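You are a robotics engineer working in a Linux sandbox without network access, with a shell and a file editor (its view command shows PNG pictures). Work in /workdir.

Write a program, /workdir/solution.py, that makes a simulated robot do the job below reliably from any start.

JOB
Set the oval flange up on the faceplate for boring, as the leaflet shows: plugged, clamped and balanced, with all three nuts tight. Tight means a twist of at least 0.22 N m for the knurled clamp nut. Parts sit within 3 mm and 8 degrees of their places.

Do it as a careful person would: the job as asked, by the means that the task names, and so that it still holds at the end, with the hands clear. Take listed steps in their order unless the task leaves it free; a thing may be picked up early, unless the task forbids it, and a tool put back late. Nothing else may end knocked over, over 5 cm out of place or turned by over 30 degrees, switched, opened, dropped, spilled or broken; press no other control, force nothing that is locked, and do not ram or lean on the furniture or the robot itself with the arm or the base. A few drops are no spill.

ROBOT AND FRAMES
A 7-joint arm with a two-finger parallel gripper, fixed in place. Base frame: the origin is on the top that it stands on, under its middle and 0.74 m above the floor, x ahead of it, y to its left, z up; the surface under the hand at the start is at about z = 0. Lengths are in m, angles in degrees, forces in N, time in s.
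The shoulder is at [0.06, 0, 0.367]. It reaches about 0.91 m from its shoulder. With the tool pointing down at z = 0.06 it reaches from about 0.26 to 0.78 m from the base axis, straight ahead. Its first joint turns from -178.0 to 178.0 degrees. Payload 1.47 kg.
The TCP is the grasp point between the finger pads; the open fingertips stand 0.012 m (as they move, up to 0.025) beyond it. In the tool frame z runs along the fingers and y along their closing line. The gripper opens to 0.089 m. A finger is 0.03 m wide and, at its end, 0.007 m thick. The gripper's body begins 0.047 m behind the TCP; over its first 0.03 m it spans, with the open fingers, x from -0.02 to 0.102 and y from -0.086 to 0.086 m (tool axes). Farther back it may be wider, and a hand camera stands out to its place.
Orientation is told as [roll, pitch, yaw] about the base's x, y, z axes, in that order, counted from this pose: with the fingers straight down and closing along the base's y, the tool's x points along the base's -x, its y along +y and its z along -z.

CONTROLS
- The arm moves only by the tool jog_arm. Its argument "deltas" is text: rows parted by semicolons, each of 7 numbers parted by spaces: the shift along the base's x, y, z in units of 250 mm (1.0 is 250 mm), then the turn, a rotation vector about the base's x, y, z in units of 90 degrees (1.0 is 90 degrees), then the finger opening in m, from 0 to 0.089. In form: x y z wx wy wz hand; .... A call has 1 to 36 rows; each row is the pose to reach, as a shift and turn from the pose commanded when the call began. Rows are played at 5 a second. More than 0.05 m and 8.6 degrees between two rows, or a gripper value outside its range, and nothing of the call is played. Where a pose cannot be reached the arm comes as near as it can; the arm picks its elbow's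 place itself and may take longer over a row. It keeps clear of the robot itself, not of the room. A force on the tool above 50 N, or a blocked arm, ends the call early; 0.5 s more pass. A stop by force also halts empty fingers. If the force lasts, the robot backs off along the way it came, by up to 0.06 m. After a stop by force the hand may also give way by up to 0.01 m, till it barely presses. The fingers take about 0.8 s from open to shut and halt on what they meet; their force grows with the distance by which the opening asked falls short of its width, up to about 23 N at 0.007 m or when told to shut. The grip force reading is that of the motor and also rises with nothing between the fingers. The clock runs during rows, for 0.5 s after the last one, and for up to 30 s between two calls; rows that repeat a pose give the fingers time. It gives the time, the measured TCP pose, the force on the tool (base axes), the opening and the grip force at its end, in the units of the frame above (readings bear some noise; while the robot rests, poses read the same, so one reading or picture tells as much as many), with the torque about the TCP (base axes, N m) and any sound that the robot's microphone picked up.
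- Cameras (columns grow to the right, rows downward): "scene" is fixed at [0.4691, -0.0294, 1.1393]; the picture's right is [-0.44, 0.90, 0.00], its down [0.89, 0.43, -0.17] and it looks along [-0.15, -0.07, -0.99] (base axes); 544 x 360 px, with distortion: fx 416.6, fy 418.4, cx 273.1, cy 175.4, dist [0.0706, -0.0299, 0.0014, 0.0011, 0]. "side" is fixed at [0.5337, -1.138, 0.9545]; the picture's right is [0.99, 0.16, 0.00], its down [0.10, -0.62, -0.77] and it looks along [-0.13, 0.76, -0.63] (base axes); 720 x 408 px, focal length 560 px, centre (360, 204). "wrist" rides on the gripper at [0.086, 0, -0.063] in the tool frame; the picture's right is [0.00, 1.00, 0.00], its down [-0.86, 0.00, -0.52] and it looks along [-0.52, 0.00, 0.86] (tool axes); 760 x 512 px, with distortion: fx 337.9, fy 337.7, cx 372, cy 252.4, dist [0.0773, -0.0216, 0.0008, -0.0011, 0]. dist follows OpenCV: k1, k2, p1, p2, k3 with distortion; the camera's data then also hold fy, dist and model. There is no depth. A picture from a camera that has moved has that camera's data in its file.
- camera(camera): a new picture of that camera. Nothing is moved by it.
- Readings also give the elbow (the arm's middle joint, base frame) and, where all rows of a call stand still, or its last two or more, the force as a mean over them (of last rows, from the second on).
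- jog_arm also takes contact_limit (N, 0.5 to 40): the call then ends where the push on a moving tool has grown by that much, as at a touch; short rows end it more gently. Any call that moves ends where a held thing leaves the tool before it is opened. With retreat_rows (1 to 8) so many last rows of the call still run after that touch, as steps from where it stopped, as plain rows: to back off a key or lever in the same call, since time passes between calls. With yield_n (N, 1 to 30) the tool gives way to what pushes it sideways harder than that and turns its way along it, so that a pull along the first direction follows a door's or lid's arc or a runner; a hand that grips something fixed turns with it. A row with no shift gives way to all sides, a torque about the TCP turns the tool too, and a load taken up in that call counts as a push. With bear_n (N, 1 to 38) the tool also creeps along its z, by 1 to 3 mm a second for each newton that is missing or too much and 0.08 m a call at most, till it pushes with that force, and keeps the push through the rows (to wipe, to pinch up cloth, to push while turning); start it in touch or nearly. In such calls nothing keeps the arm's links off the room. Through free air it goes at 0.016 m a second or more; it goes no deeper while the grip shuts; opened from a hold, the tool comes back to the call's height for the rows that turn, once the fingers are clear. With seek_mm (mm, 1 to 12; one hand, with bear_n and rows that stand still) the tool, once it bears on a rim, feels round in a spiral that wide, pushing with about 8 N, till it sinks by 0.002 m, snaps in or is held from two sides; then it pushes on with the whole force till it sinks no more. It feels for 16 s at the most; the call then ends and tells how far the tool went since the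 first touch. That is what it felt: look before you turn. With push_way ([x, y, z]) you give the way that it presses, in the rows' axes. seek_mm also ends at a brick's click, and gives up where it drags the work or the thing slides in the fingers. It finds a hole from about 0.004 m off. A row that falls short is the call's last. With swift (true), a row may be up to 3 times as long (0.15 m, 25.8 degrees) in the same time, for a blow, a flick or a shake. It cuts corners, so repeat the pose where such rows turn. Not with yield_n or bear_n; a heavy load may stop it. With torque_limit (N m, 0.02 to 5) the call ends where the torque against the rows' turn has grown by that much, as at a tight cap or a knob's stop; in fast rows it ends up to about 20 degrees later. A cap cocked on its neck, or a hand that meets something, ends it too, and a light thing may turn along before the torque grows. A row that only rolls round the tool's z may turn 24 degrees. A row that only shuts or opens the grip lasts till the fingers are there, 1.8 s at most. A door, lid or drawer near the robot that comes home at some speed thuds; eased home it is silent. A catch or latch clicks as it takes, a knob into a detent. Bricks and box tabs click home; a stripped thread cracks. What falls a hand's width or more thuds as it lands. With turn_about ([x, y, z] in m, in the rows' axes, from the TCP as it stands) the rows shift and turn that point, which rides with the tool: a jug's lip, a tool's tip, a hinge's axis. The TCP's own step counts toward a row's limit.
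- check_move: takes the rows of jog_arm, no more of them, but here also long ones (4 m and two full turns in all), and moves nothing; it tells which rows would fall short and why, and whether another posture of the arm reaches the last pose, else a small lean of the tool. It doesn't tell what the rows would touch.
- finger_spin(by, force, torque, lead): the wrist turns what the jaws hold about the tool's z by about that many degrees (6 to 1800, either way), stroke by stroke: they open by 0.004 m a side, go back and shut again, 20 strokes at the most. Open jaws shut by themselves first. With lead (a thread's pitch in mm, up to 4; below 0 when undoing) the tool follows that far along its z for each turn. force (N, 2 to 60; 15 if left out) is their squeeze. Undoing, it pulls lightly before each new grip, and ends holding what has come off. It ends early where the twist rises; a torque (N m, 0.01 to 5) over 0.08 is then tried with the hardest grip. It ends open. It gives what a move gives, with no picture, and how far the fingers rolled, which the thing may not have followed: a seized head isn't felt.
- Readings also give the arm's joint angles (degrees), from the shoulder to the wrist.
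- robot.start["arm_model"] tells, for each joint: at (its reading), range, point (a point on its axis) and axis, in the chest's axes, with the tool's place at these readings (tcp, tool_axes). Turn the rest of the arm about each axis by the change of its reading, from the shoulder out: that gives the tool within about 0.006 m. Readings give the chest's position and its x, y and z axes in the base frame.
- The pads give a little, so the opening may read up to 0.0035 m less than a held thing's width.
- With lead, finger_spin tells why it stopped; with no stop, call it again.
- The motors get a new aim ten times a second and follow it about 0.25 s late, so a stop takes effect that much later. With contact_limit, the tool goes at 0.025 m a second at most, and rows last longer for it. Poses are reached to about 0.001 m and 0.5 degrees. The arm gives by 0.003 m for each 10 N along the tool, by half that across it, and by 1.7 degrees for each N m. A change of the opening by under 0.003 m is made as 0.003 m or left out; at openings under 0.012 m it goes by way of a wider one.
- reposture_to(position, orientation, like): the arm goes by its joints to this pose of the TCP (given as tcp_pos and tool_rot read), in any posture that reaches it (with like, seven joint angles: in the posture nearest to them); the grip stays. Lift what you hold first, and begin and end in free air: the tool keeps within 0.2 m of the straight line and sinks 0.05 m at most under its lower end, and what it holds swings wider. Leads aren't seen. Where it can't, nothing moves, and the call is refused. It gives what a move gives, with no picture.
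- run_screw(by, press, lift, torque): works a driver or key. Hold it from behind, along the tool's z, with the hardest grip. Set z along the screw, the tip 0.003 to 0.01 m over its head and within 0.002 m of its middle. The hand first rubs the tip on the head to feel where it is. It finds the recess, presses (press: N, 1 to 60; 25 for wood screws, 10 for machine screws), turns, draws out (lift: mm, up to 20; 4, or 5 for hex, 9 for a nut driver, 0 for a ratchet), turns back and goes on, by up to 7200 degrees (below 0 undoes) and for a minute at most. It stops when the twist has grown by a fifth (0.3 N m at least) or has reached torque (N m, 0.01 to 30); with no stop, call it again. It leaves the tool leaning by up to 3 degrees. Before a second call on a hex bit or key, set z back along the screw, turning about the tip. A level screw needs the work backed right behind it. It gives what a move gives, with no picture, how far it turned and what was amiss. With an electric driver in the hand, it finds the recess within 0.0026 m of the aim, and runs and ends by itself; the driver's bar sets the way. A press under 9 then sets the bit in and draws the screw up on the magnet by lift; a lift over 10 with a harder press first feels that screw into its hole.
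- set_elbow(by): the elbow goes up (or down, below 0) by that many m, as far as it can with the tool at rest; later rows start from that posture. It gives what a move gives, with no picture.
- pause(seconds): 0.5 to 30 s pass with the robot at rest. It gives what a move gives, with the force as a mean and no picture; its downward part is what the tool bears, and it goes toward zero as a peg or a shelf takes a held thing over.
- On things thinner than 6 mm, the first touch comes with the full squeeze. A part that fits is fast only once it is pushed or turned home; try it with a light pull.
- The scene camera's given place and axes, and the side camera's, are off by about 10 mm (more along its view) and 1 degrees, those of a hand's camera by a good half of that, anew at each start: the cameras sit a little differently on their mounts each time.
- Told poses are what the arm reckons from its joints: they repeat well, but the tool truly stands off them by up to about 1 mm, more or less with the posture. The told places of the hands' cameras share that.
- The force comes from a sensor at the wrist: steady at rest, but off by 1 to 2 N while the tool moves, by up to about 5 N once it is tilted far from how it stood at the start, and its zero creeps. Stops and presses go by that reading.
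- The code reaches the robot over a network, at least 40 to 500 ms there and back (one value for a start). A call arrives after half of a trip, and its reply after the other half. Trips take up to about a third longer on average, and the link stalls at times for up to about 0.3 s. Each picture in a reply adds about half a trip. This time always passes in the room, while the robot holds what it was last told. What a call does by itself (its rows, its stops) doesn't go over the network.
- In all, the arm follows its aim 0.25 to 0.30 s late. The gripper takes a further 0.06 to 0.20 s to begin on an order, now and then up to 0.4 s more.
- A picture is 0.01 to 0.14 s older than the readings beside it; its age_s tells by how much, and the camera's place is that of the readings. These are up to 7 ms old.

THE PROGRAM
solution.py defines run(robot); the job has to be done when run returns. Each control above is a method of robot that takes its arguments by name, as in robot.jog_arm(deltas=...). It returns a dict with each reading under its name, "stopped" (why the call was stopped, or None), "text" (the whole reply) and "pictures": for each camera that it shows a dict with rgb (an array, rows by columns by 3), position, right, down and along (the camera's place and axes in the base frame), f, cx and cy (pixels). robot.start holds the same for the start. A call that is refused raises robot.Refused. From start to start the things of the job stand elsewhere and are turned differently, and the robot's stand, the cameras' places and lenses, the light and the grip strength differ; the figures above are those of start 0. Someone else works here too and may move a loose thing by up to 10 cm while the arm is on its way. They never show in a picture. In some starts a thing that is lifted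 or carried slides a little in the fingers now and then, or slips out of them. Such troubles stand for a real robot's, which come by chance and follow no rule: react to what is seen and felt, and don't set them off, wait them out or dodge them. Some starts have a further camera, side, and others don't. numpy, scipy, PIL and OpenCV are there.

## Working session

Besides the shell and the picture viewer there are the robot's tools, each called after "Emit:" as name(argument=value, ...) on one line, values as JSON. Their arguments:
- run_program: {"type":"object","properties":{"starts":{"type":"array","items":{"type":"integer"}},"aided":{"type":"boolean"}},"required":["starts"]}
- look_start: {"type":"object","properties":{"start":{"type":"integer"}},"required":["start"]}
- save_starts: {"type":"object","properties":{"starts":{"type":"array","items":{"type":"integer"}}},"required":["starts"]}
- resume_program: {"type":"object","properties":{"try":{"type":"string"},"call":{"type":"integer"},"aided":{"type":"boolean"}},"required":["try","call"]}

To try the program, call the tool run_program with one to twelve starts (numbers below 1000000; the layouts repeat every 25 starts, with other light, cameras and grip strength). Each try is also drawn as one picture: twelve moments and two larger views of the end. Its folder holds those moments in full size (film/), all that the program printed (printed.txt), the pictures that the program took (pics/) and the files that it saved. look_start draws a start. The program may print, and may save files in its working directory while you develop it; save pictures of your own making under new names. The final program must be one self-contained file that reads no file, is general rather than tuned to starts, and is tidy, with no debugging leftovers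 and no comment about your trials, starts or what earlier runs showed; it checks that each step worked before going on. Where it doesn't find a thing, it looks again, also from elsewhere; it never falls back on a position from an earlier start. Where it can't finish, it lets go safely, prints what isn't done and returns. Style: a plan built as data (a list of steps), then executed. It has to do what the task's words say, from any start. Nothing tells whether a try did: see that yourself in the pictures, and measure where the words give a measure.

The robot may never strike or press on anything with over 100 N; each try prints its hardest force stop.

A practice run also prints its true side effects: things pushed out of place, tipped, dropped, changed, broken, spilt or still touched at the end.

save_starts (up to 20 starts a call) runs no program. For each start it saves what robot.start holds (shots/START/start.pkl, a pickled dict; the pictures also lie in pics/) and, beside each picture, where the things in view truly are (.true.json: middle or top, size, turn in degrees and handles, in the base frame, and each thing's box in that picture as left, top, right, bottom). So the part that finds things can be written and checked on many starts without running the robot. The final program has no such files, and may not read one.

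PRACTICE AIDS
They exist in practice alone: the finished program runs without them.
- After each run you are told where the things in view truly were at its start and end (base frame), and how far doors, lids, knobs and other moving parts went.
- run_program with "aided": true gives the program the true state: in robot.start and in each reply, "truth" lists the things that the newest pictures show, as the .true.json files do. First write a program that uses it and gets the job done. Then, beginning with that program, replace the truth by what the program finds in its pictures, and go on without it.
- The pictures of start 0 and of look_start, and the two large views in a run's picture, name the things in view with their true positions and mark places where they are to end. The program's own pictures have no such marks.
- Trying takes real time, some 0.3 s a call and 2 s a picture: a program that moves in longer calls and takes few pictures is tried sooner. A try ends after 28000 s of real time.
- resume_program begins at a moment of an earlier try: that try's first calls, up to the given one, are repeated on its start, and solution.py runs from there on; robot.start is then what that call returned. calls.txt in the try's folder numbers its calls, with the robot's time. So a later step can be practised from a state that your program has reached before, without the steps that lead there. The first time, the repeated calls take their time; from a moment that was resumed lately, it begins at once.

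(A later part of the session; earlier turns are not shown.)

```bash
cd /workdir/dev; cat src/b_view.py
```

```text
# ---------------------------------------------------------------- pictures

# Each colour as a tolerance and a track through log(red / green), log(green / blue), from shine
# to shade, taken against the faceplate's grey.
COLOURS = {
    'steel': (0.075, [(-0.18, -0.18), (-0.06, -0.08)]),
    'black': (0.075, [(-0.22, -0.27), (-0.05, -0.1)]),
    'copper': (0.08, [(0.3, 0.36), (0.42, 0.5), (0.62, 0.95)]),
    'brass': (0.11, [(-0.15, 0.35), (0.1, 0.55), (0.3, 1.0)]),
    'red': (0.14, [(0.42, 0.0), (0.75, 0.22), (0.88, 0.6)]),
    'green': (0.16, [(-0.35, 0.1), (-0.8, 0.42), (-0.55, 0.68)]),
    'blue': (0.1, [(-0.27, -0.3), (-0.58, -0.47)]),
    'pine': (0.04, [(0.1, 0.21), (0.14, 0.29), (0.2, 0.42)]),
    'bench': (0.06, [(0.14, 0.12), (0.23, 0.26)]),
}
METALS = ('steel', 'copper', 'brass')


class View:
    """A picture with its camera; `trim` takes the told place of the camera to the true one."""

    def __init__(self, picture, trim=np.eye(4), neutral=np.zeros(2)):
        self.rgb = np.asarray(picture['rgb'])[..., :3]
        self.focal = np.array([picture['f'], picture.get('fy', picture['f'])])
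        self.centre = np.array([picture['cx'], picture['cy']])
        self.dist = np.array(picture.get('dist', np.zeros(5)), float)
        self.told = np.eye(4)
        self.told[:3, :3] = Rotation.from_matrix(
            np.array([picture['right'], picture['down'], picture['along']]).T).as_matrix()
        self.told[:3, 3] = picture['position']
        self.T = self.told @ trim
        self.neutral = neutral
        self.screens = []
        self.colour_maps = {}

    @property
    def eye(self):
        return self.T[:3, 3]

    def project(self, points, T=None):
        T = self.T if T is None else T
        local = (np.asarray(points) - T[:3, 3]) @ T[:3, :3]
        x, y = np.moveaxis(local[..., :2] / np.maximum(local[..., 2:], 1e-3), -1, 0)
        k1, k2, p1, p2, k3 = self.dist
        r2 = np.minimum(x * x + y * y, 2.5)
        gain = 1 + r2 * (k1 + r2 * (k2 + r2 * k3))
        bent = np.stack([x * gain + 2 * p1 * x * y + p2 * (r2 + 2 * x * x),
                         y * gain + 2 * p2 * x * y + p1 * (r2 + 2 * y * y)], -1)
        return bent * self.focal + self.centre

    def frames(self, uv, margin=3):
        height, width = self.rgb.shape[:2]
        return ((uv >= margin) & (uv < np.array([width, height]) - margin)).all(-1)

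    def sees(self, points):
        """Which points lie in the picture and behind none of the things that screen it."""
        seen = self.frames(self.project(points))
        for screen in self.screens:
            if seen.any():
                seen[seen] = ~screen.hides(points[seen], self.eye)
        return seen

    def sample(self, image, uv):
        flat = np.clip(uv, -10, 2000).astype(np.float32).reshape(-1, uv.shape[-2], 2)
        return cv2.remap(image, flat, None, cv2.INTER_LINEAR).reshape(uv.shape[:-1] + image.shape[2:])

    def pixel_size(self, point):
        return (point - self.eye) @ self.T[:3, 2] / self.focal[0]

    @cached_property
    def grey(self):
        return cv2.GaussianBlur(np.float32(self.rgb).mean(2), (0, 0), 0.7)

    @cached_property
    def slopes(self):
        """Gradients of brightness and of two colour differences, relative to the local brightness."""
        red, green, blue = cv2.split(np.float32(self.rgb))
        layers = [self.grey] + [cv2.GaussianBlur(layer, (0, 0), 1.1) for layer in
                                (1.2 * (red - blue), 2.0 * green - red - blue)]
        layers = cv2.merge(layers)
        level = cv2.GaussianBlur(self.grey, (0, 0), 3)[..., None] + 30
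        return [cv2.Sobel(layers, cv2.CV_32F, dx, 1 - dx, scale=1 / 8) / level for dx in (1, 0)]

    @cached_property
    def grain(self):
        """The gradient that noise and texture alone give."""
        gx, gy = self.slopes
        return float(np.sqrt(np.median((gx * gx + gy * gy).sum(2)))) + 0.002

    @cached_property
    def edges(self):
        """Each pixel's edge direction as a doubled angle; its length nears 1 on a clear edge."""
        gx, gy = self.slopes
        power = (gx * gx + gy * gy).sum(2) + (2 * self.grain) ** 2
        return cv2.merge([(gx * gx - gy * gy).sum(2) / power, 2 * (gx * gy).sum(2) / power])

    @cached_property
    def chroma(self):
        red, green, blue = cv2.split(np.log(cv2.GaussianBlur(np.float32(self.rgb), (0, 0), 1.0) + 6))
        return cv2.merge([red - green, green - blue])

    def colour_map(self, colour):
        """How like that colour each pixel is, from 0 to 1.

        Glare passes for any metal. Black is no brighter than its surroundings, and takes on their tint in the shade.
        """
        tolerance, track = COLOURS[colour]
        chart = np.ones((512, 512), np.uint8)
        cv2.polylines(chart, [(256 + 200 * (track + self.neutral)).astype(np.int32)], False, 0)
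        chart = np.exp(-(cv2.distanceTransform(chart, cv2.DIST_L2, 5) / 200 / tolerance) ** 2)
        if colour == 'black':
            around = cv2.resize(cv2.medianBlur(np.uint8(self.grey[4::8, 4::8]), 15), self.grey.shape[::-1])
            tone = self.grey / (around + np.float32(1))
            chroma = self.chroma - 0.1 * np.clip(3 * (0.95 - tone), 0, 1)[..., None]
            return self.sample(chart, 256 + 200 * chroma) * np.clip(2 * (1.6 - tone), 0.1, 1)
        glare = (self.rgb[..., 0] > 245) * np.float32(0.6 * (colour in METALS))
        return np.maximum(self.sample(chart, 256 + 200 * self.chroma), glare)

    def likeness(self, colour, uv):
        if colour not in self.colour_maps:
            self.colour_maps[colour] = np.uint8(255 * self.colour_map(colour))
        return self.sample(self.colour_maps[colour], uv) / np.float32(255)

    def without(self, things):
        """The view without all that lies in line with these things; swollen and drawn near, they screen it."""
        view = copy(self)
        view.screens = self.screens + [Thing(thing.shape, zoom(self.eye, 0.3) @ zoom(thing.middle, 1.2) @ thing.T)
                                       for thing in things]
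        return view

    def agreement(self, uv, normals):
        """How well the picture has edges at these pixels that lie across these normals."""
        doubled = np.stack([normals[..., 0] ** 2 - normals[..., 1] ** 2, 2 * normals.prod(-1)], -1)
        return (self.sample(self.edges, uv) * doubled).sum(-1)

    def normals(self, points, across, along):
        """The picture's normals of edges that run along `along`, pointing the way of `across`."""
        uv = self.project(points)
        tangent = self.project(points + 1e-4 * along) - uv
        normal = tangent[:, ::-1] * (1, -1) / (np.linalg.norm(tangent, axis=1, keepdims=True) + 1e-12)
        return normal * np.sign(((self.project(points + 1e-4 * across) - uv) * normal).sum(1, keepdims=True))


def crest(response, offsets, least, reach):
    """Per row, the offset of the strongest peak near zero, and whether there is one."""
    inner = response[:, 1:-1]
    peaks = (inner >= response[:, :-2]) & (inner > response[:, 2:]) & (inner > least)
    best = (peaks * inner * np.exp(-(offsets[1:-1] / reach) ** 2)).argmax(1)
    rows = np.arange(len(best))
    before, here, after = (response[rows, best + k] for k in range(3))
    fine = 0.5 * (before - after) / np.minimum(before - 2 * here + after, -1e-9)
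    return offsets[best + 1] + np.clip(fine, -1, 1) * (offsets[1] - offsets[0]), peaks.any(1)


def edge_lines(thing, view):
    """A thing's edges as lines through points of its own frame, each with its body.

    They are the silhouettes and the mouths of the bores; a post, whose sides mirror the bench, adds its near rim.
    """
    shape, eye = thing.shape, apply(inverse(thing.T), view.eye)
    for solid in shape.solids:
        order = cv2.convexHull(np.float32(view.project(apply(thing.T, solid.corners))), returnPoints=False)[:, 0]
        yield solid, solid.corners[np.r_[order, order[0]]]
    for x, radius, low, high in shape.bores:
        for z, side in ((high, 1), (low, -1)):
            ray = eye - np.array([x, 0, z]) * MM
            if side * ray[2] > 0.3 * np.linalg.norm(ray):
                mouth = at_height(circle(radius, x, 24), z)[np.r_[:24, 0]] * MM
                yield min(shape.solids, key=lambda s: (mouth @ s.planes[:, :3].T + s.planes[:, 3]).max()), mouth
    if shape is POST and 14 < heading((eye[2] - 34 * MM, np.hypot(*eye[:2]))) < 42:
        yield shape.solids[0], MM * np.array([10 * towards(heading(eye) + a) + 33.5 * UP for a in range(-80, 81, 10)])


def outline(thing, view, count=110):
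    """The visible edges of a thing: points in its own frame, and their normals in the picture."""
    eye = apply(inverse(thing.T), view.eye)
    owners, lines = zip(*edge_lines(thing, view))
    runs = [np.diff(view.project(apply(thing.T, line)), axis=0) for line in lines]
    lengths = [np.r_[0, np.linalg.norm(run, axis=1).cumsum()] + 1e-9 * np.arange(len(run) + 1) for run in runs]
    spacing = max(sum(length[-1] for length in lengths) / count, 1.0)
    points, normals = [], []
    for owner, line, run, length in zip(owners, lines, runs, lengths):
        stations = np.arange(spacing / 2, length[-1], spacing)
        index = np.searchsorted(length, stations) - 1
        span = np.diff(length)[index, None]
        here = line[index] + (line[index + 1] - line[index]) * (stations[:, None] - length[index, None]) / span
        free = np.ones(len(here), bool)
        for solid in thing.shape.solids:
            if solid is not owner and len(here):
                free &= ~solid.blocks(here, eye)
        points.append(here[free])
        normals.append((run[index, ::-1] * (1, -1) / span)[free])
    return np.vstack(points), np.vstack(normals)


def visible_outline(thing, view):
    """The part of the outline that the view shows, and what share of the whole that is."""
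    points, normals = outline(thing, view)
    seen = view.sees(apply(thing.T, points))
    return points[seen], normals[seen], seen.sum() / max(len(seen), 1)


def match(thing, view):
    """How well the outline lies on edges, from 0 to 1; an outline that is mostly hidden counts less."""
    points, normals, share = visible_outline(thing, view)
    if len(points) < 8:
        return 0.0
    agreement = view.agreement(view.project(apply(thing.T, points)), normals)
    return float(agreement.mean() * min(1, share / 0.6))


def slide(thing, view, reach, axes=np.eye(3)[:2]):
    """The thing, shifted along two axes by up to `reach` to where its outline matches best."""
    points, normals, share = visible_outline(thing, view)
    if len(points) < 8:
        return Thing(thing.shape, thing.T)
    points = apply(thing.T, points)
    uv = view.project(points)
    rates = np.array([view.project(points + axis * MM) - uv for axis in axes]) / MM
    steps = np.linspace(-reach, reach, 2 * int(min(reach / view.pixel_size(thing.middle) / 1.3, 14) + 1) + 1)
    shifts = np.stack(np.meshgrid(steps, steps), -1).reshape(-1, 2)
    scores = view.agreement(uv + np.tensordot(shifts, rates, 1), normals).mean(1) * min(1, share / 0.6)
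    best = scores.argmax()
    return Thing(thing.shape, pose(shifts[best] @ axes) @ thing.T, float(scores[best]))


def refine(thing, views, play, frame=np.eye(4), reaches=(3.0, 2.0, 1.3)):
    """Fits a thing's outline to the edges of some views.

    `play` tells how far it may be off: three shifts in mm and three turns in degrees, along the
    axes of `frame` and about the thing's middle.
    """
    scale = np.r_[np.array(play[:3]) * MM, np.radians(play[3:])]
    pivot = frame.copy()
    pivot[:3, 3] = thing.middle
    local = inverse(pivot) @ thing.T
    state = np.zeros(6)
    for reach in reaches:
        now = Thing(thing.shape, pivot @ nudge(state * scale) @ local)
        moved = [pivot @ nudge((state + 0.01 * unit) * scale) @ local for unit in np.eye(6)]
        rates, gaps = [np.zeros((0, 6))], [np.zeros(0)]
        for view in views:
            points, normals, _ = visible_outline(now, view)
            if len(points) < 8:
                continue
            uv = view.project(apply(now.T, points))
            offsets = np.arange(-reach - 0.5, reach + 0.6, 0.5)
            line = uv[:, None] + offsets[:, None] * normals[:, None]
            gx, gy = (view.sample(slope, line) for slope in view.slopes)
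            steepness = np.linalg.norm(gx * normals[:, :1, None] + gy * normals[:, 1:, None], axis=2)
            gap, found = crest(steepness, offsets, 2 * view.grain, reach)
            rate = [((view.project(apply(T, points)) - uv) * normals).sum(1) / 0.01 for T in moved]
            rates.append(np.array(rate).T[found])
            gaps.append(gap[found])
        rates, gaps, step = np.vstack(rates), np.concatenate(gaps), np.zeros(6)
        for softness in (reach, reach / 2, 0.5):
            weighted = rates.T * 0.3 / (1 + ((gaps - rates @ step) / softness) ** 2)
            step = np.linalg.solve(weighted @ rates + np.eye(6), weighted @ gaps - state)
        state = state + step
    result = Thing(thing.shape, pivot @ nudge(state * scale) @ local)
    result.score = float(np.mean([match(result, view) for view in views]))
    return result


# ---------------------------------------------------------------- the faceplate

def level_grid(xs, ys, z):
    return np.stack(np.broadcast_arrays(xs[None], ys[:, None], z), -1)


def spot_faceplate(view, near=(0.35, 0.0), reach=0.7):
    """A score and the rough pose of the faceplate, from the pattern of its dark slots and holes."""
    span = np.arange(-reach, reach, 2.5 * MM)
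    grid = level_grid(near[0] + span, near[1] + span, FACE_HEIGHT)
    flat = np.log(view.sample(view.grey, view.project(grid)) + 15)
    dark = np.minimum(cv2.morphologyEx(flat, cv2.MORPH_BLACKHAT, np.ones((11, 11), np.uint8)), 0.6)
    dark = cv2.GaussianBlur(dark, (0, 0), 1)
    fine = np.zeros((425, 425), np.float32)
    for angle in (180, 125, -125):
        u, v = towards(angle)[:2], towards(angle + 90)[:2]
        corners = np.array([36 * u + 5 * v, 96 * u + 5 * v, 96 * u - 5 * v, 36 * u - 5 * v])
        cv2.fillConvexPoly(fine, (212 + 2 * corners).round().astype(np.int32), 1)
    for x, y, r in ((0, 0, 9), (80, 0, 9), (40, 17, 5), (40, -17, 5), (40, 74, 5), (40, -74, 5)):
        cv2.circle(fine, (212 + 2 * x, 212 + 2 * y), 2 * r, 0.7, -1)
    pattern = cv2.GaussianBlur(cv2.resize(fine, (85, 85), interpolation=cv2.INTER_AREA), (0, 0), 1)
    inside = (np.hypot(*(np.indices(pattern.shape) - 42)) < 41).astype(np.float32)
    mean, power = (cv2.filter2D(layer, -1, inside / inside.sum()) for layer in (dark, dark * dark))
    spread = np.sqrt((abs(power - mean * mean) + 4e-4) * inside.sum())
    best = (-1.0, None)
    for yaw in range(0, 360, 4):
        turned = cv2.warpAffine(pattern, cv2.getRotationMatrix2D((42, 42), -yaw, 1), (85, 85))
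        turned = (turned - turned[inside > 0].mean()) * inside
        _, score, _, (column, row) = cv2.minMaxLoc(cv2.filter2D(dark, -1, turned / np.linalg.norm(turned)) / spread)
        if score > best[0]:
            best = (score, pose(grid[row, column], yaw))
    return best


def find_marks(view, plate, reach):
    """Where the view shows the faceplate's marks: their points, pixels and normals."""
    points = apply(plate, MARKS)
    across = MARKS_ACROSS @ plate[:3, :3].T
    normals = view.normals(points, across, np.cross(UP, across))
    uv = view.project(points)
    offsets = np.arange(-reach - 2, reach + 2.1, 0.25)
    line = uv[:, None] + offsets[:, None] * normals[:, None]
    grey = map_coordinates(view.grey, [line[..., 1], line[..., 0]], order=3, mode='nearest') + 10
    rise = (grey[:, 10:-6] - grey[:, 6:-10]) / grey.mean(1, keepdims=True)
    dip = (grey[:, 14:-2] + grey[:, 2:-14]) / (2 * grey[:, 8:-8]) - 1
    gap, found = crest(np.where(MARK_IS_LINE[:, None], dip / 0.025, rise / 0.07), offsets[8:-8], 1, 2 * reach)
    found &= view.sees(points + UP * 0.3 * MM)
    return MARKS[found], (uv + gap[:, None] * normals)[found], normals[found]


def locate_faceplate(view, plate, reaches=(3, 1.5), lean=1e-4):
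    """The faceplate's pose as this view shows it, and the number of marks that agree with it."""
    for reach in reaches:
        marks, pixels, normals = find_marks(view, plate, reach)

        def misfit(x):
            seen = view.project(apply(plate @ nudge(x), marks))
            return np.r_[((seen - pixels) * normals).sum(1), x / (0.01, 0.01, 0.01, lean, lean, 0.1)]

        fit = least_squares(misfit, np.zeros(6), x_scale=MM, loss='soft_l1', f_scale=0.3, ftol=1e-3)
        plate = plate @ nudge(fit.x)
    return plate, int((abs(fit.fun[:-6]) < 0.6).sum())


def calibrate(views, near):
    """The camera's trim and the faceplate's pose that suit all views best; None if too few show it."""
    sightings = []
    for view in views:
        if view.sees(apply(near, MARKS) + UP * MM).mean() > 0.7:
            _, rough = spot_faceplate(view, near[:2, 3], 0.17)
            for depth in (0, 0.018, -0.018):
                seen, count = locate_faceplate(view, pose(depth * view.T[:3, 2]) @ rough, (8, 4, 2), lean=0.03)
                if count > 0.55 * len(MARKS):
                    sightings.append((view, seen))
                    break
    if len(sightings) < 4:
        return None
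    found = [(view, *find_marks(view, seen, 1.5)) for view, seen in sightings]
    near = sightings[0][1]

    def unpack(x):
        return nudge(x[:6]), pose(x[6:9], np.degrees(x[9]))

    def misfit(x):
        trim, plate = unpack(x)
        gaps = [((view.project(apply(plate, marks), view.told @ trim) - pixels) * normals).sum(1)
                for view, marks, pixels, normals in found]
        return np.r_[0.05 * np.concatenate(gaps), x[:6] / np.repeat([0.1, 0.2], 3), (x[8] - FACE_HEIGHT) / (0.7 * MM)]

    x = least_squares(misfit, np.r_[np.zeros(6), near[:3, 3], np.radians(heading(near[:, 0]))], x_scale=MM).x
    fit = least_squares(misfit, x, x_scale=MM, loss='soft_l1', f_scale=0.05)
    return unpack(fit.x) if np.median(abs(fit.fun)) < 0.05 else None
```

```bash
cd /workdir/dev; cat lg.sh; cat st.py; cat u10.py; cat v1.py; cat wrap.py
```

```text
#!/bin/bash
# lg.sh run from to : compact log lines
sed -n "$2,$3p" /workdir/runs/$1/log.txt | sed -E "s/ \| stops so far: [^|]*//; s/stops so far: [^|]*//; s/mean force: [^|]*//; s/ Tz-?0\.0[0-9]//; s/\{'contact_limit': ([0-9]+)\}/cl\1/; s/check_move every row.*/chk ok/I; s/(\| )?joints allow[^]]*]//; s/the force on the tool changed by as much as was asked.*/touch/; s/  +/ /g" | cut -c1-${4:-230}
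"""load states.pkl of a run: view(k) with all screens, job state"""
import pickle, sys, numpy as np, cv2, geo
from sol import *
import sol
SH={v.name:v for v in vars(sol).values() if isinstance(v,Shape)}
def un(t): return Thing(SH[t[0]],t[1],t[2]) if t else None
class Run:
    def __init__(s,run):
        s.run=run; s.S={d['pic']:d for d in pickle.load(open(f'/workdir/runs/{run}/states.pkl','rb'))}; s.P=geo.pics(run)[1:]
    def bench(s,k):
        d=s.S[k]; b=Bench.__new__(Bench); b.plate=d['plate']; b.bare=d['bare']; b.furniture=[un(t) for t in d['furniture']]; b.loose=[un(t) for t in d['loose']]
        b.missed=[]; b.fitted={}
        for i in d['fitted']: b.fitted[PLAN[i]]=b.seat(PLAN[i]).thing
        return b
    def view(s,k):
        d=s.S[k]; v=View(s.P[k-1],d['trim'],d['neutral']); v.screens=[Thing(finger_shape(d['width']),d['T'])]+s.bench(k).fixed; return v
    def aim(s,k): return Aim.of(s.S[k]['T'],s.S[k]['yaw'])
    def held(s,k): return un(s.S[k]['held'])
def crop(v,things,r=70,k=3,gain=1.5,at=None):
    c=v.project(things[0].middle if at is None else np.array(at)); x0,y0=int(c[0]-r),int(c[1]-r); pad=np.pad(v.rgb,((600,600),(600,600),(0,0)))
    im=cv2.resize(np.clip(pad[y0+600:y0+600+2*r,x0+600:x0+600+2*r].astype(np.float32)*gain,0,255).astype(np.uint8),None,fx=k,fy=k,interpolation=cv2.INTER_CUBIC)
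    for t,col in zip(things,((0,255,0),(255,0,255),(0,255,255))):
        pts,_,_=visible_outline(t,v)
        for u in (v.project(apply(t.T,pts))-(x0,y0)+.5)*k: cv2.circle(im,tuple(int(x) for x in u),1,col,-1)
    return im
def show(ims,cols=4,name='m2'):
    h=max(i.shape[0] for i in ims); w=max(i.shape[1] for i in ims); rows=-(-len(ims)//cols)
    out=np.zeros((rows*h,cols*w,3),np.uint8)
    for n,i in enumerate(ims): out[n//cols*h:n//cols*h+i.shape[0],n%cols*w:n%cols*w+i.shape[1]]=i
    cv2.imwrite(f'/workdir/pics/{name}.png',out[...,::-1])
"""replay all searches of a run from its log: usage run"""
from st import *
import re,time
run=sys.argv[1]; R=Run(run); L=open(f'/workdir/runs/{run}/log.txt').read().split('\n'); pics=[]; B=None; lo,hi=int(sys.argv[2]),int(sys.argv[3]); doing=False
for n,l in enumerate(L):
    m=re.match(r'\s+# \d+ pic (\d+)',l)
    if m: pics.append(int(m[1]))
    if l.startswith('> ') and not l.startswith('> update') and not l.startswith('> search'): pics=[]
    m=re.match(r'> search \[(\S+) (\S+) (\S+)\]',l)
    if m:
        if lo<=n<=hi and pics:
            b=R.bench(pics[0]); t0=time.time()
            if B is not None and len(sys.argv)>4: b.loose=[t for t in B.loose if sum(x.shape is t.shape for x in B.loose)<=b.wanted(t.shape)]
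            b.update(Search([R.view(k) for k in pics],np.array([float(x) for x in m.groups()])/1000,.2)); B=b
            sh=lambda t:'%s%.0f%s'%(t.shape.name.split()[-1][:3],t.score*100,'' if t.upright else '*')
            print(n,pics,' '.join(sh(t)+('(%d,%d)'%tuple(t.middle[:2]*1000) if t.shape in(BUTTON,) else '') for t in b.loose if t.shape in (BUTTON,POST,PLUG)),[s.name for s in b.lacking()],'t%.0f'%(time.time()-t0),flush=True)
        pics=[]
from st import *
R=Run('032_start507')
sh=lambda t:'%s%.0f%s'%(t.shape.name.split()[-1][:3],t.score*100,'' if t.upright else '*')
for ks,at in (((44,45,46),(.3424,-.3497,0)),((95,96),(.5762,-.3857,0)),((121,122,123),(.3712,-.2513,0)),((146,147,148),(.719,-.2618,.024)),((52,53),(.223,.194,0))):
    b=R.bench(ks[0]); 
    if ks[0]==52: b.loose=[t for t in b.loose if t.shape is not POST]
    b.update(Search([R.view(k) for k in ks],np.array(at),.2))
    print(ks,' '.join(sh(t) for t in b.loose),[s.name for s in b.lacking()],[(t.middle*1000).round() for t in b.loose if t.shape is POST])
def _d(x):
    if isinstance(x, Aim): return 'Aim(%s y%.0f tw%.0f p%.1f)' % (_f(x.at * 1000), x.yaw, x.twist, x.pitch)
    if isinstance(x, Thing): return '%s(%s z%s y%.0f s%.2f)' % (x.shape.name.split()[-1], _f(x.middle * 1000), np.round(x.T[:3, 2], 2).tolist(), heading(x.T[:3, 0]), x.score)
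    if isinstance(x, Grasp): return 'Grasp(%.1f %s %s o%.0f)' % (x.cost, _d(x.thing), _d(x.aim), x.opening * 1000)
    if isinstance(x, Step): return x.what
    if isinstance(x, Seat): return 'seat' + ('B' if x.on_bench else '')
    if isinstance(x, (float, np.floating)): return '%.1fmm' % (x * 1000)
    if isinstance(x, np.ndarray): return _f(x * 1000)
    if isinstance(x, (View, list, Search)): return ''
    if isinstance(x, tuple): return ' '.join(map(_d, x))
    if isinstance(x, Shape): return x.name
    return str(x)
def _wrap(cls, name, after=None):
    f = getattr(cls, name)
    def g(self, *a):
        t0 = time.process_time()
        try: r = f(self, *a)
        except Exception as e:
            log('!', name, *map(_d, a), type(e).__name__, e); raise
        log('>', name, *map(_d, a), '=', _d(r), after(self, *a) if after else '', 'cpu%.0f' % (time.process_time() - t0) if time.process_time() - t0 > 2 else '')
        return r
    setattr(cls, name, g)
for _n in ('choose', 'push', 'recognise', 'line_up', 'lower', 'feel_in', 'put_down', 'screw_down', 'recover', 'do', 'comb', 'search', 'survey'):
    _wrap(Job, _n)
_wrap(Job, 'fetch', lambda s, *a: _d(s.held))
_wrap(Job, 'measure_hold', lambda s, *a: _d(s.held))
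_wrap(Job, 'check'); _wrap(Job, 'is_over')
_inspect = inspect
def inspect(thing, views):
    r = _inspect(thing, views); log('> inspect', len(views), 'off', (r.middle - thing.middle) * 1000, 'tilt%.0f' % np.degrees(np.arccos(min(r.T[2, 2], 1))), 's%.2f' % r.score); return r
import fcntl, random
_survey_cal = calibrate
_lock = []
def calibrate(*a):
    if not _lock:
        _lock.append(open('/tmp/heavy%d.lock' % random.SystemRandom().randrange(3), 'w')); fcntl.flock(_lock[0], fcntl.LOCK_EX)
    return _survey_cal(*a)
_comb = Job.comb
def _comb2(self, sides):
    if _lock and not _lock[0].closed: _lock[0].close()
    return _comb(self, sides)
Job.comb = _comb2
_wrap(Bench, 'update', lambda s, *a: ' '.join('%s%.0f%s' % (t.shape.name.split()[-1][:3], t.score * 100, '' if t.upright else '*') for t in s.loose) + ' lacking ' + str([x.name for x in s.lacking()]))
_run = run
def run(robot):
    spy = Spy(robot)
    try: _run(spy)
    except Exception:
        log(traceback.format_exc()); print('CRASH', traceback.format_exc()[-300:])
    import resource
    log('END real', time.time() - spy.t0, 'cpu', time.process_time(), 'rss', resource.getrusage(0).ru_maxrss // 1000, spy.real)
_ST = []
def _dump(job, tag):
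    b = job.bench; pk = lambda t: (t.shape.name, t.T, t.score)
    _ST.append(dict(tag=tag, pic=job.robot.pic, T=job.arm.T, yaw=job.arm.aim.yaw, width=job.arm.width, held=job.held and pk(job.held), trim=job.arm.trim, neutral=job.arm.neutral, plate=b.plate,
        bare=b.bare, furniture=[pk(t) for t in b.furniture], loose=[pk(t) for t in b.loose], fitted=[PLAN.index(s) for s in b.fitted]))
    pickle.dump(_ST, open('states.pkl', 'wb'))
_look = Job.look
def _look2(self):
    v = _look(self); _dump(self, 'look'); return v
Job.look = _look2
_do = Job.choose
def _guard(self, step):
    if time.time() - self.robot.t0 > 4500 or time.process_time() > 900: raise GiveUp('WATCHDOG')
    return _do(self, step)
Job.choose = _guard
import signal
def _alarm(*a): raise GiveUp('WATCHDOG alarm')
try: signal.signal(signal.SIGALRM, _alarm); signal.alarm(5400)
except Exception as e: log('no alarm', e)
```

```bash
cd /workdir/dev; sed -n 1,140p ../runs/035_start532/log.txt | cut -c1-210
```

```text
  # 1 jog 2  t1 [407.7 71.5 358.9] F [0.0 0.0 0.0] w10.9 q 71 -38 -47 133 -28 76 -143 Tz0.00 joints allow a turn about the tool's z of: [350.0, -70.0]
  # 2 rep 1  t5 [407.5 71.8 359.3] F [0.2 -0.3 0.2] w0.0 q 12 -23 0 134 -0 69 0 Tz0.01 
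  # 3 jog 13  t9 [208.2 328.2 339.6] F [0.4 -0.1 0.1] w0.0 q 40 -28 23 141 12 61 -10 Tz0.01 joints allow a turn about the tool's z of: [140.0, -180.0]
  # 4 pic 1
  # 5 jog 9  t12 [481.8 269.5 339.9] F [0.5 0.0 0.2] w0.0 q 20 -10 12 135 5 30 -4 Tz0.03 joints allow a turn about the tool's z of: [220.0, -180.0]
  # 6 pic 2
  # 7 jog 9  t14 [598.5 -41.4 340.0] F [0.2 0.0 -0.2] w0.0 q 1 -2 -5 127 -0 30 0 Tz0.01 joints allow a turn about the tool's z of: [170.0, -170.0]
  # 8 pic 3
  # 9 jog 9  t17 [464.3 -357.2 340.5] F [0.0 0.1 -0.2] w0.0 q -18 -3 -23 127 -2 31 1 Tz0.01 joints allow a turn about the tool's z of: [170.0, -170.0]
  # 10 pic 4
  # 11 jog 6  t19 [317.7 -250.8 339.8] F [0.0 0.0 0.3] w0.0 q -21 -24 -20 136 -9 66 8 Tz0.01 joints allow a turn about the tool's z of: [180.0, -230.0]
  # 12 pic 5
  # 13 jog 13  t22 [409.8 80.0 340.0] F [0.1 0.3 0.1] w0.0 q 8 -22 5 136 2 66 -1 Tz0.01 joints allow a turn about the tool's z of: [230.0, -230.0]
  # 14 pic 6
  # 15 jog 7  t24 [427.7 -61.6 225.5] F [0.1 0.2 0.2] w0.0 q -6 -20 -4 165 -3 14 2 Tz0.00 joints allow a turn about the tool's z of: [220.0, -220.0]
  # 16 pic 7
  # 17 jog 17  t28 [458.4 -81.8 209.6] F [0.2 0.1 0.3] w0.0 q -31 -1 20 140 0 42 118 Tz0.01 joints allow a turn about the tool's z of: [50.0, -290.0]
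  # 18 pic 8
  # 19 jog 17  t33 [484.4 -70.1 163.5] F [0.1 -0.2 0.1] w0.0 q -31 14 22 129 -7 46 5 Tz-0.01 joints allow a turn about the tool's z of: [170.0, -220.0]
  # 20 pic 9
  # 21 jog 17  t37 [462.5 -48.5 210.3] F [0.2 0.1 0.0] w0.0 q -35 -2 28 140 1 42 -118 Tz0.00 joints allow a turn about the tool's z of: [290.0, -50.0]
  # 22 pic 10
> update  = None bus86 bus84 but86 but81 fla80 plu83 plu78 pos70* pos67 cla92 cla90 wei96 wei96 was84 was84 was82 nut92 nut88 nut81 lacking [] cpu19
> comb 2 = None  
> survey = None  cpu27
> choose centre bush = Grasp(3.2 bush([429.6 42.7 10.7] z[-0.0, 0.0, 1.0] y-0 s0.86) Aim([429.6 42.7 38.0] y140 tw133 p0.0) o38)  
  # 23 check_move every row is in reach
  # 24 jog 19  t68 [435.6 27.3 138.1] F [0.0 0.0 0.0] w38.1 q -33 6 36 148 -8 27 24 Tz0.01 joints allow a turn about the tool's z of: [150.0, -240.0]
  # 25 jog 5  t70 [429.3 42.7 122.3] F [0.1 -0.1 0.5] w38.1 q -27 8 32 149 -11 24 54 Tz0.01 joints allow a turn about the tool's z of: [120.0, -270.0]
  # 26 jog 2  t70 [429.9 42.9 82.5] F [0.1 0.4 0.2] w38.1 q -22 17 24 148 -23 18 64 Tz0.01 joints allow a turn about the tool's z of: [180.0, -270.0]
  # 27 pic 11
> recognise bush([429.6 42.7 10.7] z[-0.0, 0.0, 1.0] y-0 s0.86) = bush([429.6 42.7 10.8] z[0.0, -0.0, 1.0] y-0 s0.89)  
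  # 28 jog 3 {'contact_limit': 5} t73 [428.9 43.0 38.1] F [0.1 0.1 0.2] w38.1 q -13 26 13 146 -32 11 71 Tz0.01 joints allow a turn about the tool's z of: [180.0, -270.0]
  # 29 jog 2  t75 [428.8 43.0 38.3] F [0.1 -0.1 0.7] w25.7 q -13 26 13 146 -32 11 71 Tz0.00 mean force: [0.03, 0.07, 0.54] | joints allow a turn about the tool's z of: [180.0, -270.0]
  # 30 jog 7  t77 [429.1 43.3 126.2] F [-0.1 0.1 -0.2] w25.7 q -27 7 32 149 -9 25 53 Tz0.01 joints allow a turn about the tool's z of: [120.0, -270.0]
> fetch centre bush = None bush([0.0 0.0 27.4] z[-0.0, -0.0, -1.0] y-40 s0.00) 
  # 31 check_move every row is in reach
  # 32 jog 9  t80 [478.9 -89.1 96.2] F [0.1 -0.1 -0.3] w26.0 q -36 21 22 137 -18 25 46 Tz0.00 joints allow a turn about the tool's z of: [190.0, -250.0]
  # 33 pic 12
> measure_hold  = None bush([0.0 0.2 30.5] z[0.0, -0.0, -1.0] y-40 s0.76) 
  # 34 check_move every row is in reach
  # 35 jog 3  t82 [478.3 -88.8 99.4] F [0.1 -0.2 -0.3] w26.0 q -36 20 22 138 -18 24 46 Tz0.00 joints allow a turn about the tool's z of: [190.0, -250.0]
  # 36 pic 13
> measure_hold  = None bush([0.0 0.0 30.6] z[0.0, -0.0, -1.0] y-40 s0.75) 
> line_up seat = Aim([478.9 -89.5 75.6] y135 tw147 p0.2) 0.0mm  
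  # 37 jog 3 {'contact_limit': 6} t84 [478.6 -88.9 85.2] F [0.4 -0.2 -0.4] w26.0 q -34 22 20 137 -20 22 47 Tz0.01 joints allow a turn about the tool's z of: [190.0, -250.0] | stopped in row 2: the force on the 
> lower Aim([478.9 -89.5 75.6] y135 tw147 p0.2) 0.0mm 6 = 9.6mm  
  # 38 jog 3 {'contact_limit': 14} t85 [478.5 -89.5 75.2] F [-1.8 2.2 4.2] w26.0 q -33 24 19 136 -20 22 48 Tz-0.01 joints allow a turn about the tool's z of: [190.0, -250.0]
> lower Aim([478.9 -89.5 75.6] y135 tw147 p0.2) 0.0mm 14 = -2.0mm  
  # 39 jog 2  t87 [478.5 -89.5 75.1] F [0.1 -0.1 0.4] w32.0 q -33 24 19 136 -20 22 48 Tz0.00 mean force: [0.05, 0.12, 0.39] | joints allow a turn about the tool's z of: [190.0, -250.0]
  # 40 jog 3 {'contact_limit': 15} t90 [478.6 -89.8 134.1] F [0.1 -0.1 -0.1] w32.0 q -37 14 24 137 -12 30 42 Tz0.00 joints allow a turn about the tool's z of: [140.0, -250.0]
  # 41 pic 14
> inspect 1 off [0.1 -0.5 -0.1] tilt0 s0.93
> check centre bush = True  
> do centre bush = None  cpu2
> choose outer bush = Grasp(3.5 bush([339.3 -62.5 10.5] z[0.0, -0.0, 1.0] y0 s0.84) Aim([339.3 -62.5 37.9] y170 tw183 p0.0) o38)  
  # 42 check_move every row is in reach
  # 43 jog 8  t93 [338.5 -62.6 123.0] F [0.6 -0.2 0.5] w38.1 q -38 -8 28 167 10 20 -10 Tz0.00 joints allow a turn about the tool's z of: [210.0, -170.0]
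  # 44 jog 2  t94 [338.8 -62.6 83.2] F [0.3 -0.1 0.0] w38.1 q -41 5 25 166 -15 10 8 Tz0.00 joints allow a turn about the tool's z of: [180.0, -220.0]
  # 45 pic 15
> recognise bush([339.3 -62.5 10.5] z[0.0, -0.0, 1.0] y0 s0.84) = bush([339.0 -62.7 10.6] z[0.0, 0.0, 1.0] y-0 s0.90)  
  # 46 jog 3 {'contact_limit': 5} t97 [339.5 -62.3 38.3] F [0.2 0.0 0.3] w38.1 q -22 19 0 161 -36 0 24 Tz0.00 joints allow a turn about the tool's z of: [230.0, -230.0]
  # 47 jog 2  t99 [339.4 -62.3 38.3] F [0.1 -0.1 0.4] w26.0 q -22 19 0 161 -36 0 24 Tz0.01 mean force: [0.16, -0.03, 0.46] | joints allow a turn about the tool's z of: [230.0, -230.0]
  # 48 jog 7  t101 [339.2 -62.0 126.4] F [0.4 -0.3 0.2] w0.0 q -43 -9 34 166 12 22 -11 Tz0.00 joints allow a turn about the tool's z of: [210.0, -170.0] | stopped in row 7: the held thing left the tool; the com
! fetch outer bush Trouble the locating bush has left the fingers
  # 49 jog 3 {'contact_limit': 15} t104 [339.0 -61.9 186.6] F [0.4 -0.2 0.0] w0.0 q -38 -24 29 164 18 39 -16 Tz0.00 joints allow a turn about the tool's z of: [220.0, -220.0]
  # 50 check_move every row is in reach
  # 51 jog 16  t108 [340.7 -55.3 173.8] F [0.4 -0.4 0.3] w0.0 q -59 -32 61 163 29 39 77 Tz-0.01 joints allow a turn about the tool's z of: [120.0, -290.0]
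  # 52 pic 16
  # 53 check_move every row is in reach
  # 54 jog 5  t110 [322.8 -133.3 230.7] F [0.0 -0.3 0.2] w0.0 q -63 -30 34 157 27 54 52 Tz0.01 joints allow a turn about the tool's z of: [150.0, -300.0]
  # 55 pic 17
  # 56 check_move every row is in reach
  # 57 jog 19  t114 [357.6 -51.2 181.0] F [0.1 -0.3 0.3] w0.0 q -39 -16 32 158 9 41 -37 Tz0.00 joints allow a turn about the tool's z of: [250.0, -150.0]
  # 58 jog 5  t116 [365.5 -33.3 170.2] F [0.0 0.0 0.4] w0.0 q -34 -14 31 158 6 36 -56 Tz0.00 joints allow a turn about the tool's z of: [270.0, -130.0]
  # 59 pic 18
> update  = None bus70 but90 but86 fla76 plu83 plu78 pos70* pos67 cla92 cla90 wei95 wei96 was84 was84 was82 nut92 nut88 nut81 lacking [] 
> search [339.2 -62.0 126.4] = None  
> recover outer bush the locating bush has left the fingers = None  
> choose outer bush = Grasp(3.7 bush([335.4 -20.5 11.0] z[0.0, -0.0, 1.0] y-0 s0.70) Aim([335.4 -20.5 38.4] y180 tw184 p0.0) o38)  
  # 60 check_move every row is in reach
  # 61 jog 9  t122 [335.4 -20.2 123.8] F [0.4 0.1 0.5] w38.1 q -36 -10 36 168 16 21 -15 Tz0.01 joints allow a turn about the tool's z of: [180.0, -170.0]
  # 62 jog 2  t123 [335.7 -20.9 83.7] F [0.3 -0.1 0.1] w38.1 q -42 4 34 167 -15 10 6 Tz0.01 joints allow a turn about the tool's z of: [170.0, -220.0]
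  # 63 pic 19
> recognise bush([335.4 -20.5 11.0] z[0.0, -0.0, 1.0] y-0 s0.70) = bush([336.6 -17.5 11.1] z[-0.0, -0.0, -1.0] y-180 s0.83)  
! fetch outer bush Trouble the locating bush does not lie as it seemed to
  # 64 jog 3 {'contact_limit': 15} t126 [335.0 -20.5 143.7] F [0.2 0.1 0.4] w38.1 q -39 -18 41 167 25 28 -21 Tz0.01 joints allow a turn about the tool's z of: [160.0, -170.0]
  # 65 jog 10  t129 [470.1 -87.6 339.4] F [0.1 -0.1 0.3] w38.1 q -52 -13 38 126 9 65 -7 Tz0.01 joints allow a turn about the tool's z of: [220.0, -170.0]
  # 66 rep 1  t131 [471.2 -87.5 340.4] F [0.2 0.1 0.0] w38.1 q -12 -10 -0 125 -0 64 0 Tz0.00 
> recover outer bush the locating bush does not lie as it seemed to = None  
  # 67 check_move every row is in reach
  # 68 jog 14  t134 [335.5 -28.6 241.1] F [0.5 -0.3 0.3] w0.0 q -21 -35 22 162 3 51 90 Tz-0.01 joints allow a turn about the tool's z of: [100.0, -320.0]
  # 69 pic 20
  # 70 check_move every row is in reach
  # 71 jog 19  t139 [369.4 31.6 233.0] F [0.3 -0.2 0.0] w0.0 q 10 -22 -3 154 -3 50 -22 Tz0.00 joints allow a turn about the tool's z of: [250.0, -200.0]
  # 72 jog 5  t140 [376.5 43.9 230.7] F [0.2 -0.3 0.1] w0.0 q 14 -18 -4 152 -7 50 -41 Tz0.00 joints allow a turn about the tool's z of: [270.0, -180.0]
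  # 73 pic 21
  # 74 check_move every row is in reach
  # 75 jog 7  t143 [337.1 -6.4 242.2] F [0.6 -0.6 0.3] w0.0 q 16 -36 -25 162 -5 52 -88 Tz0.03 joints allow a turn about the tool's z of: [320.0, -130.0]
  # 76 pic 22
> update  = None bus84* but82 but80 fla74 plu95 plu78 pos70* pos67 cla92 cla90 wei95 wei96 was84 was84 was82 nut92 nut88 nut81 lacking [] 
> search [336.6 -17.5 11.1] = None  
> choose outer bush = Grasp(14.5 bush([336.8 -17.2 10.9] z[-0.0, -0.0, -1.0] y-180 s0.84) Aim([340.6 -10.6 29.3] y240 tw242 p-38.0) o32)  cpu2
  # 77 check_move every row is in reach
  # 78 jog 10  t149 [366.7 34.8 96.1] F [0.2 -0.5 0.2] w32.0 q 18 21 3 136 -29 58 -16 Tz-0.05 joints allow a turn about the tool's z of: [260.0, -180.0]
  # 79 jog 2  t150 [357.5 20.0 74.4] F [0.3 -0.1 0.0] w32.0 q 18 24 1 138 -31 54 -14 Tz-0.04 joints allow a turn about the tool's z of: [260.0, -170.0]
  # 80 pic 23
> recognise bush([336.8 -17.2 10.9] z[-0.0, -0.0, -1.0] y-180 s0.84) = bush([336.5 -16.0 10.7] z[0.0, 0.0, -1.0] y180 s0.65)  
  # 81 jog 3 {'contact_limit': 5} t153 [342.7 -6.3 32.4] F [0.0 -0.3 0.1] w32.0 q 16 29 -2 140 -37 45 -11 Tz-0.02 joints allow a turn about the tool's z of: [260.0, -180.0] | stopped in row 3: the force on the 
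  # 82 jog 2  t154 [342.8 -6.3 32.6] F [0.1 -0.2 0.1] w32.0 q 16 29 -2 140 -37 45 -11 Tz-0.02 mean force: [0.08, -0.22, 0.09] | joints allow a turn about the tool's z of: [260.0, -180.0]
! fetch outer bush Trouble the fingers missed the locating bush
  # 83 jog 3 {'contact_limit': 15} t157 [360.9 25.7 80.1] F [0.0 -0.5 -0.1] w32.0 q 18 23 2 138 -30 54 -15 Tz-0.04 joints allow a turn about the tool's z of: [260.0, -170.0]
  # 84 check_move every row is in reach
  # 85 jog 19  t162 [340.7 -15.6 208.6] F [0.4 -0.2 -0.1] w0.0 q -6 -27 3 164 2 43 57 Tz0.01 joints allow a turn about the tool's z of: [160.0, -280.0]
  # 86 jog 6  t164 [335.6 -26.9 242.2] F [0.1 -0.3 0.2] w0.0 q -15 -34 17 162 -1 51 93 Tz-0.01 joints allow a turn about the tool's z of: [100.0, -320.0]
  # 87 pic 24
  # 88 check_move every row is in reach
  # 89 jog 15  t168 [346.9 -16.0 241.9] F [0.1 -0.2 0.2] w0.0 q 6 -40 -10 168 -11 42 8 Tz0.01 joints allow a turn about the tool's z of: [200.0, -220.0]
  # 90 pic 25
  # 91 check_move every row is in reach
  # 92 jog 15  t172 [337.5 -5.2 242.0] F [0.6 -0.4 0.4] w0.0 q 31 -41 -41 161 -19 54 -77 Tz0.03 joints allow a turn about the tool's z of: [320.0, -130.0]
  # 93 pic 26
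> update  = None bus67 but89 but74 fla76 plu85 plu78 pos73 pos70* cla92 cla92 wei96 wei96 was84 was84 was82 nut92 nut88 nut81 lacking [] 
> search [336.5 -16.0 10.7] = None  
> recover outer bush the fingers missed the locating bush = None  
> choose outer bush = Grasp(3.7 bush([337.0 -17.2 10.8] z[-0.0, -0.0, 1.0] y0 s0.67) Aim([337.0 -17.2 38.2] y180 tw184 p0.0) o38)  
  # 94 check_move every row is in reach
  # 95 jog 15  t178 [336.4 -17.2 124.0] F [0.2 -0.1 0.0] w38.1 q 16 -9 -22 168 -10 21 3 Tz0.01 joints allow a turn about the tool's z of: [180.0, -220.0]
  # 96 jog 2  t179 [336.2 -16.5 83.4] F [0.4 -0.2 0.0] w38.1 q 19 4 -20 167 9 9 -10 Tz0.01 joints allow a turn about the tool's z of: [230.0, -170.0]
  # 97 pic 27
> recognise bush([337.0 -17.2 10.8] z[-0.0, -0.0, 1.0] y0 s0.67) = bush([336.6 -16.6 10.9] z[-0.0, -0.0, -1.0] y180 s0.84)  
! fetch outer bush Trouble the locating bush does not lie as it seemed to
  # 98 jog 3 {'contact_limit': 15} t183 [336.5 -16.5 143.6] F [0.3 -0.4 -0.2] w38.1 q 18 -15 -25 168 -14 27 6 Tz0.00 joints allow a turn about the tool's z of: [210.0, -220.0]
  # 99 jog 10  t185 [471.1 -87.3 340.1] F [0.3 0.0 0.0] w38.1 q 16 -11 -26 125 -6 65 5 Tz0.00 joints allow a turn about the tool's z of: [170.0, -220.0]
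  # 100 rep 1  t187 [470.8 -87.7 340.1] F [0.2 -0.3 0.2] w38.1 q -8 -10 -4 126 -1 64 1 Tz0.01 
> recover outer bush the locating bush does not lie as it seemed to = None  
> choose outer bush = Grasp(16.3 bush([336.6 -16.6 10.9] z[-0.0, -0.0, -1.0] y180 s0.84) Aim([339.8 -7.7 27.5] y70 tw72 p52.0) o32)  cpu3
  # 101 check_move every row is in reach
  # 102 jog 18  t194 [362.5 55.1 79.7] F [0.2 0.0 -0.2] w32.0 q 7 36 24 126 -44 76 175 Tz-0.03 joints allow a turn about the tool's z of: [0.0, -360.0]
  # 103 jog 2  t195 [356.6 39.8 66.8] F [0.0 -0.3 -0.2] w32.0 q 8 36 20 128 -45 72 176 Tz-0.02 joints allow a turn about the tool's z of: [0.0, -360.0]
```

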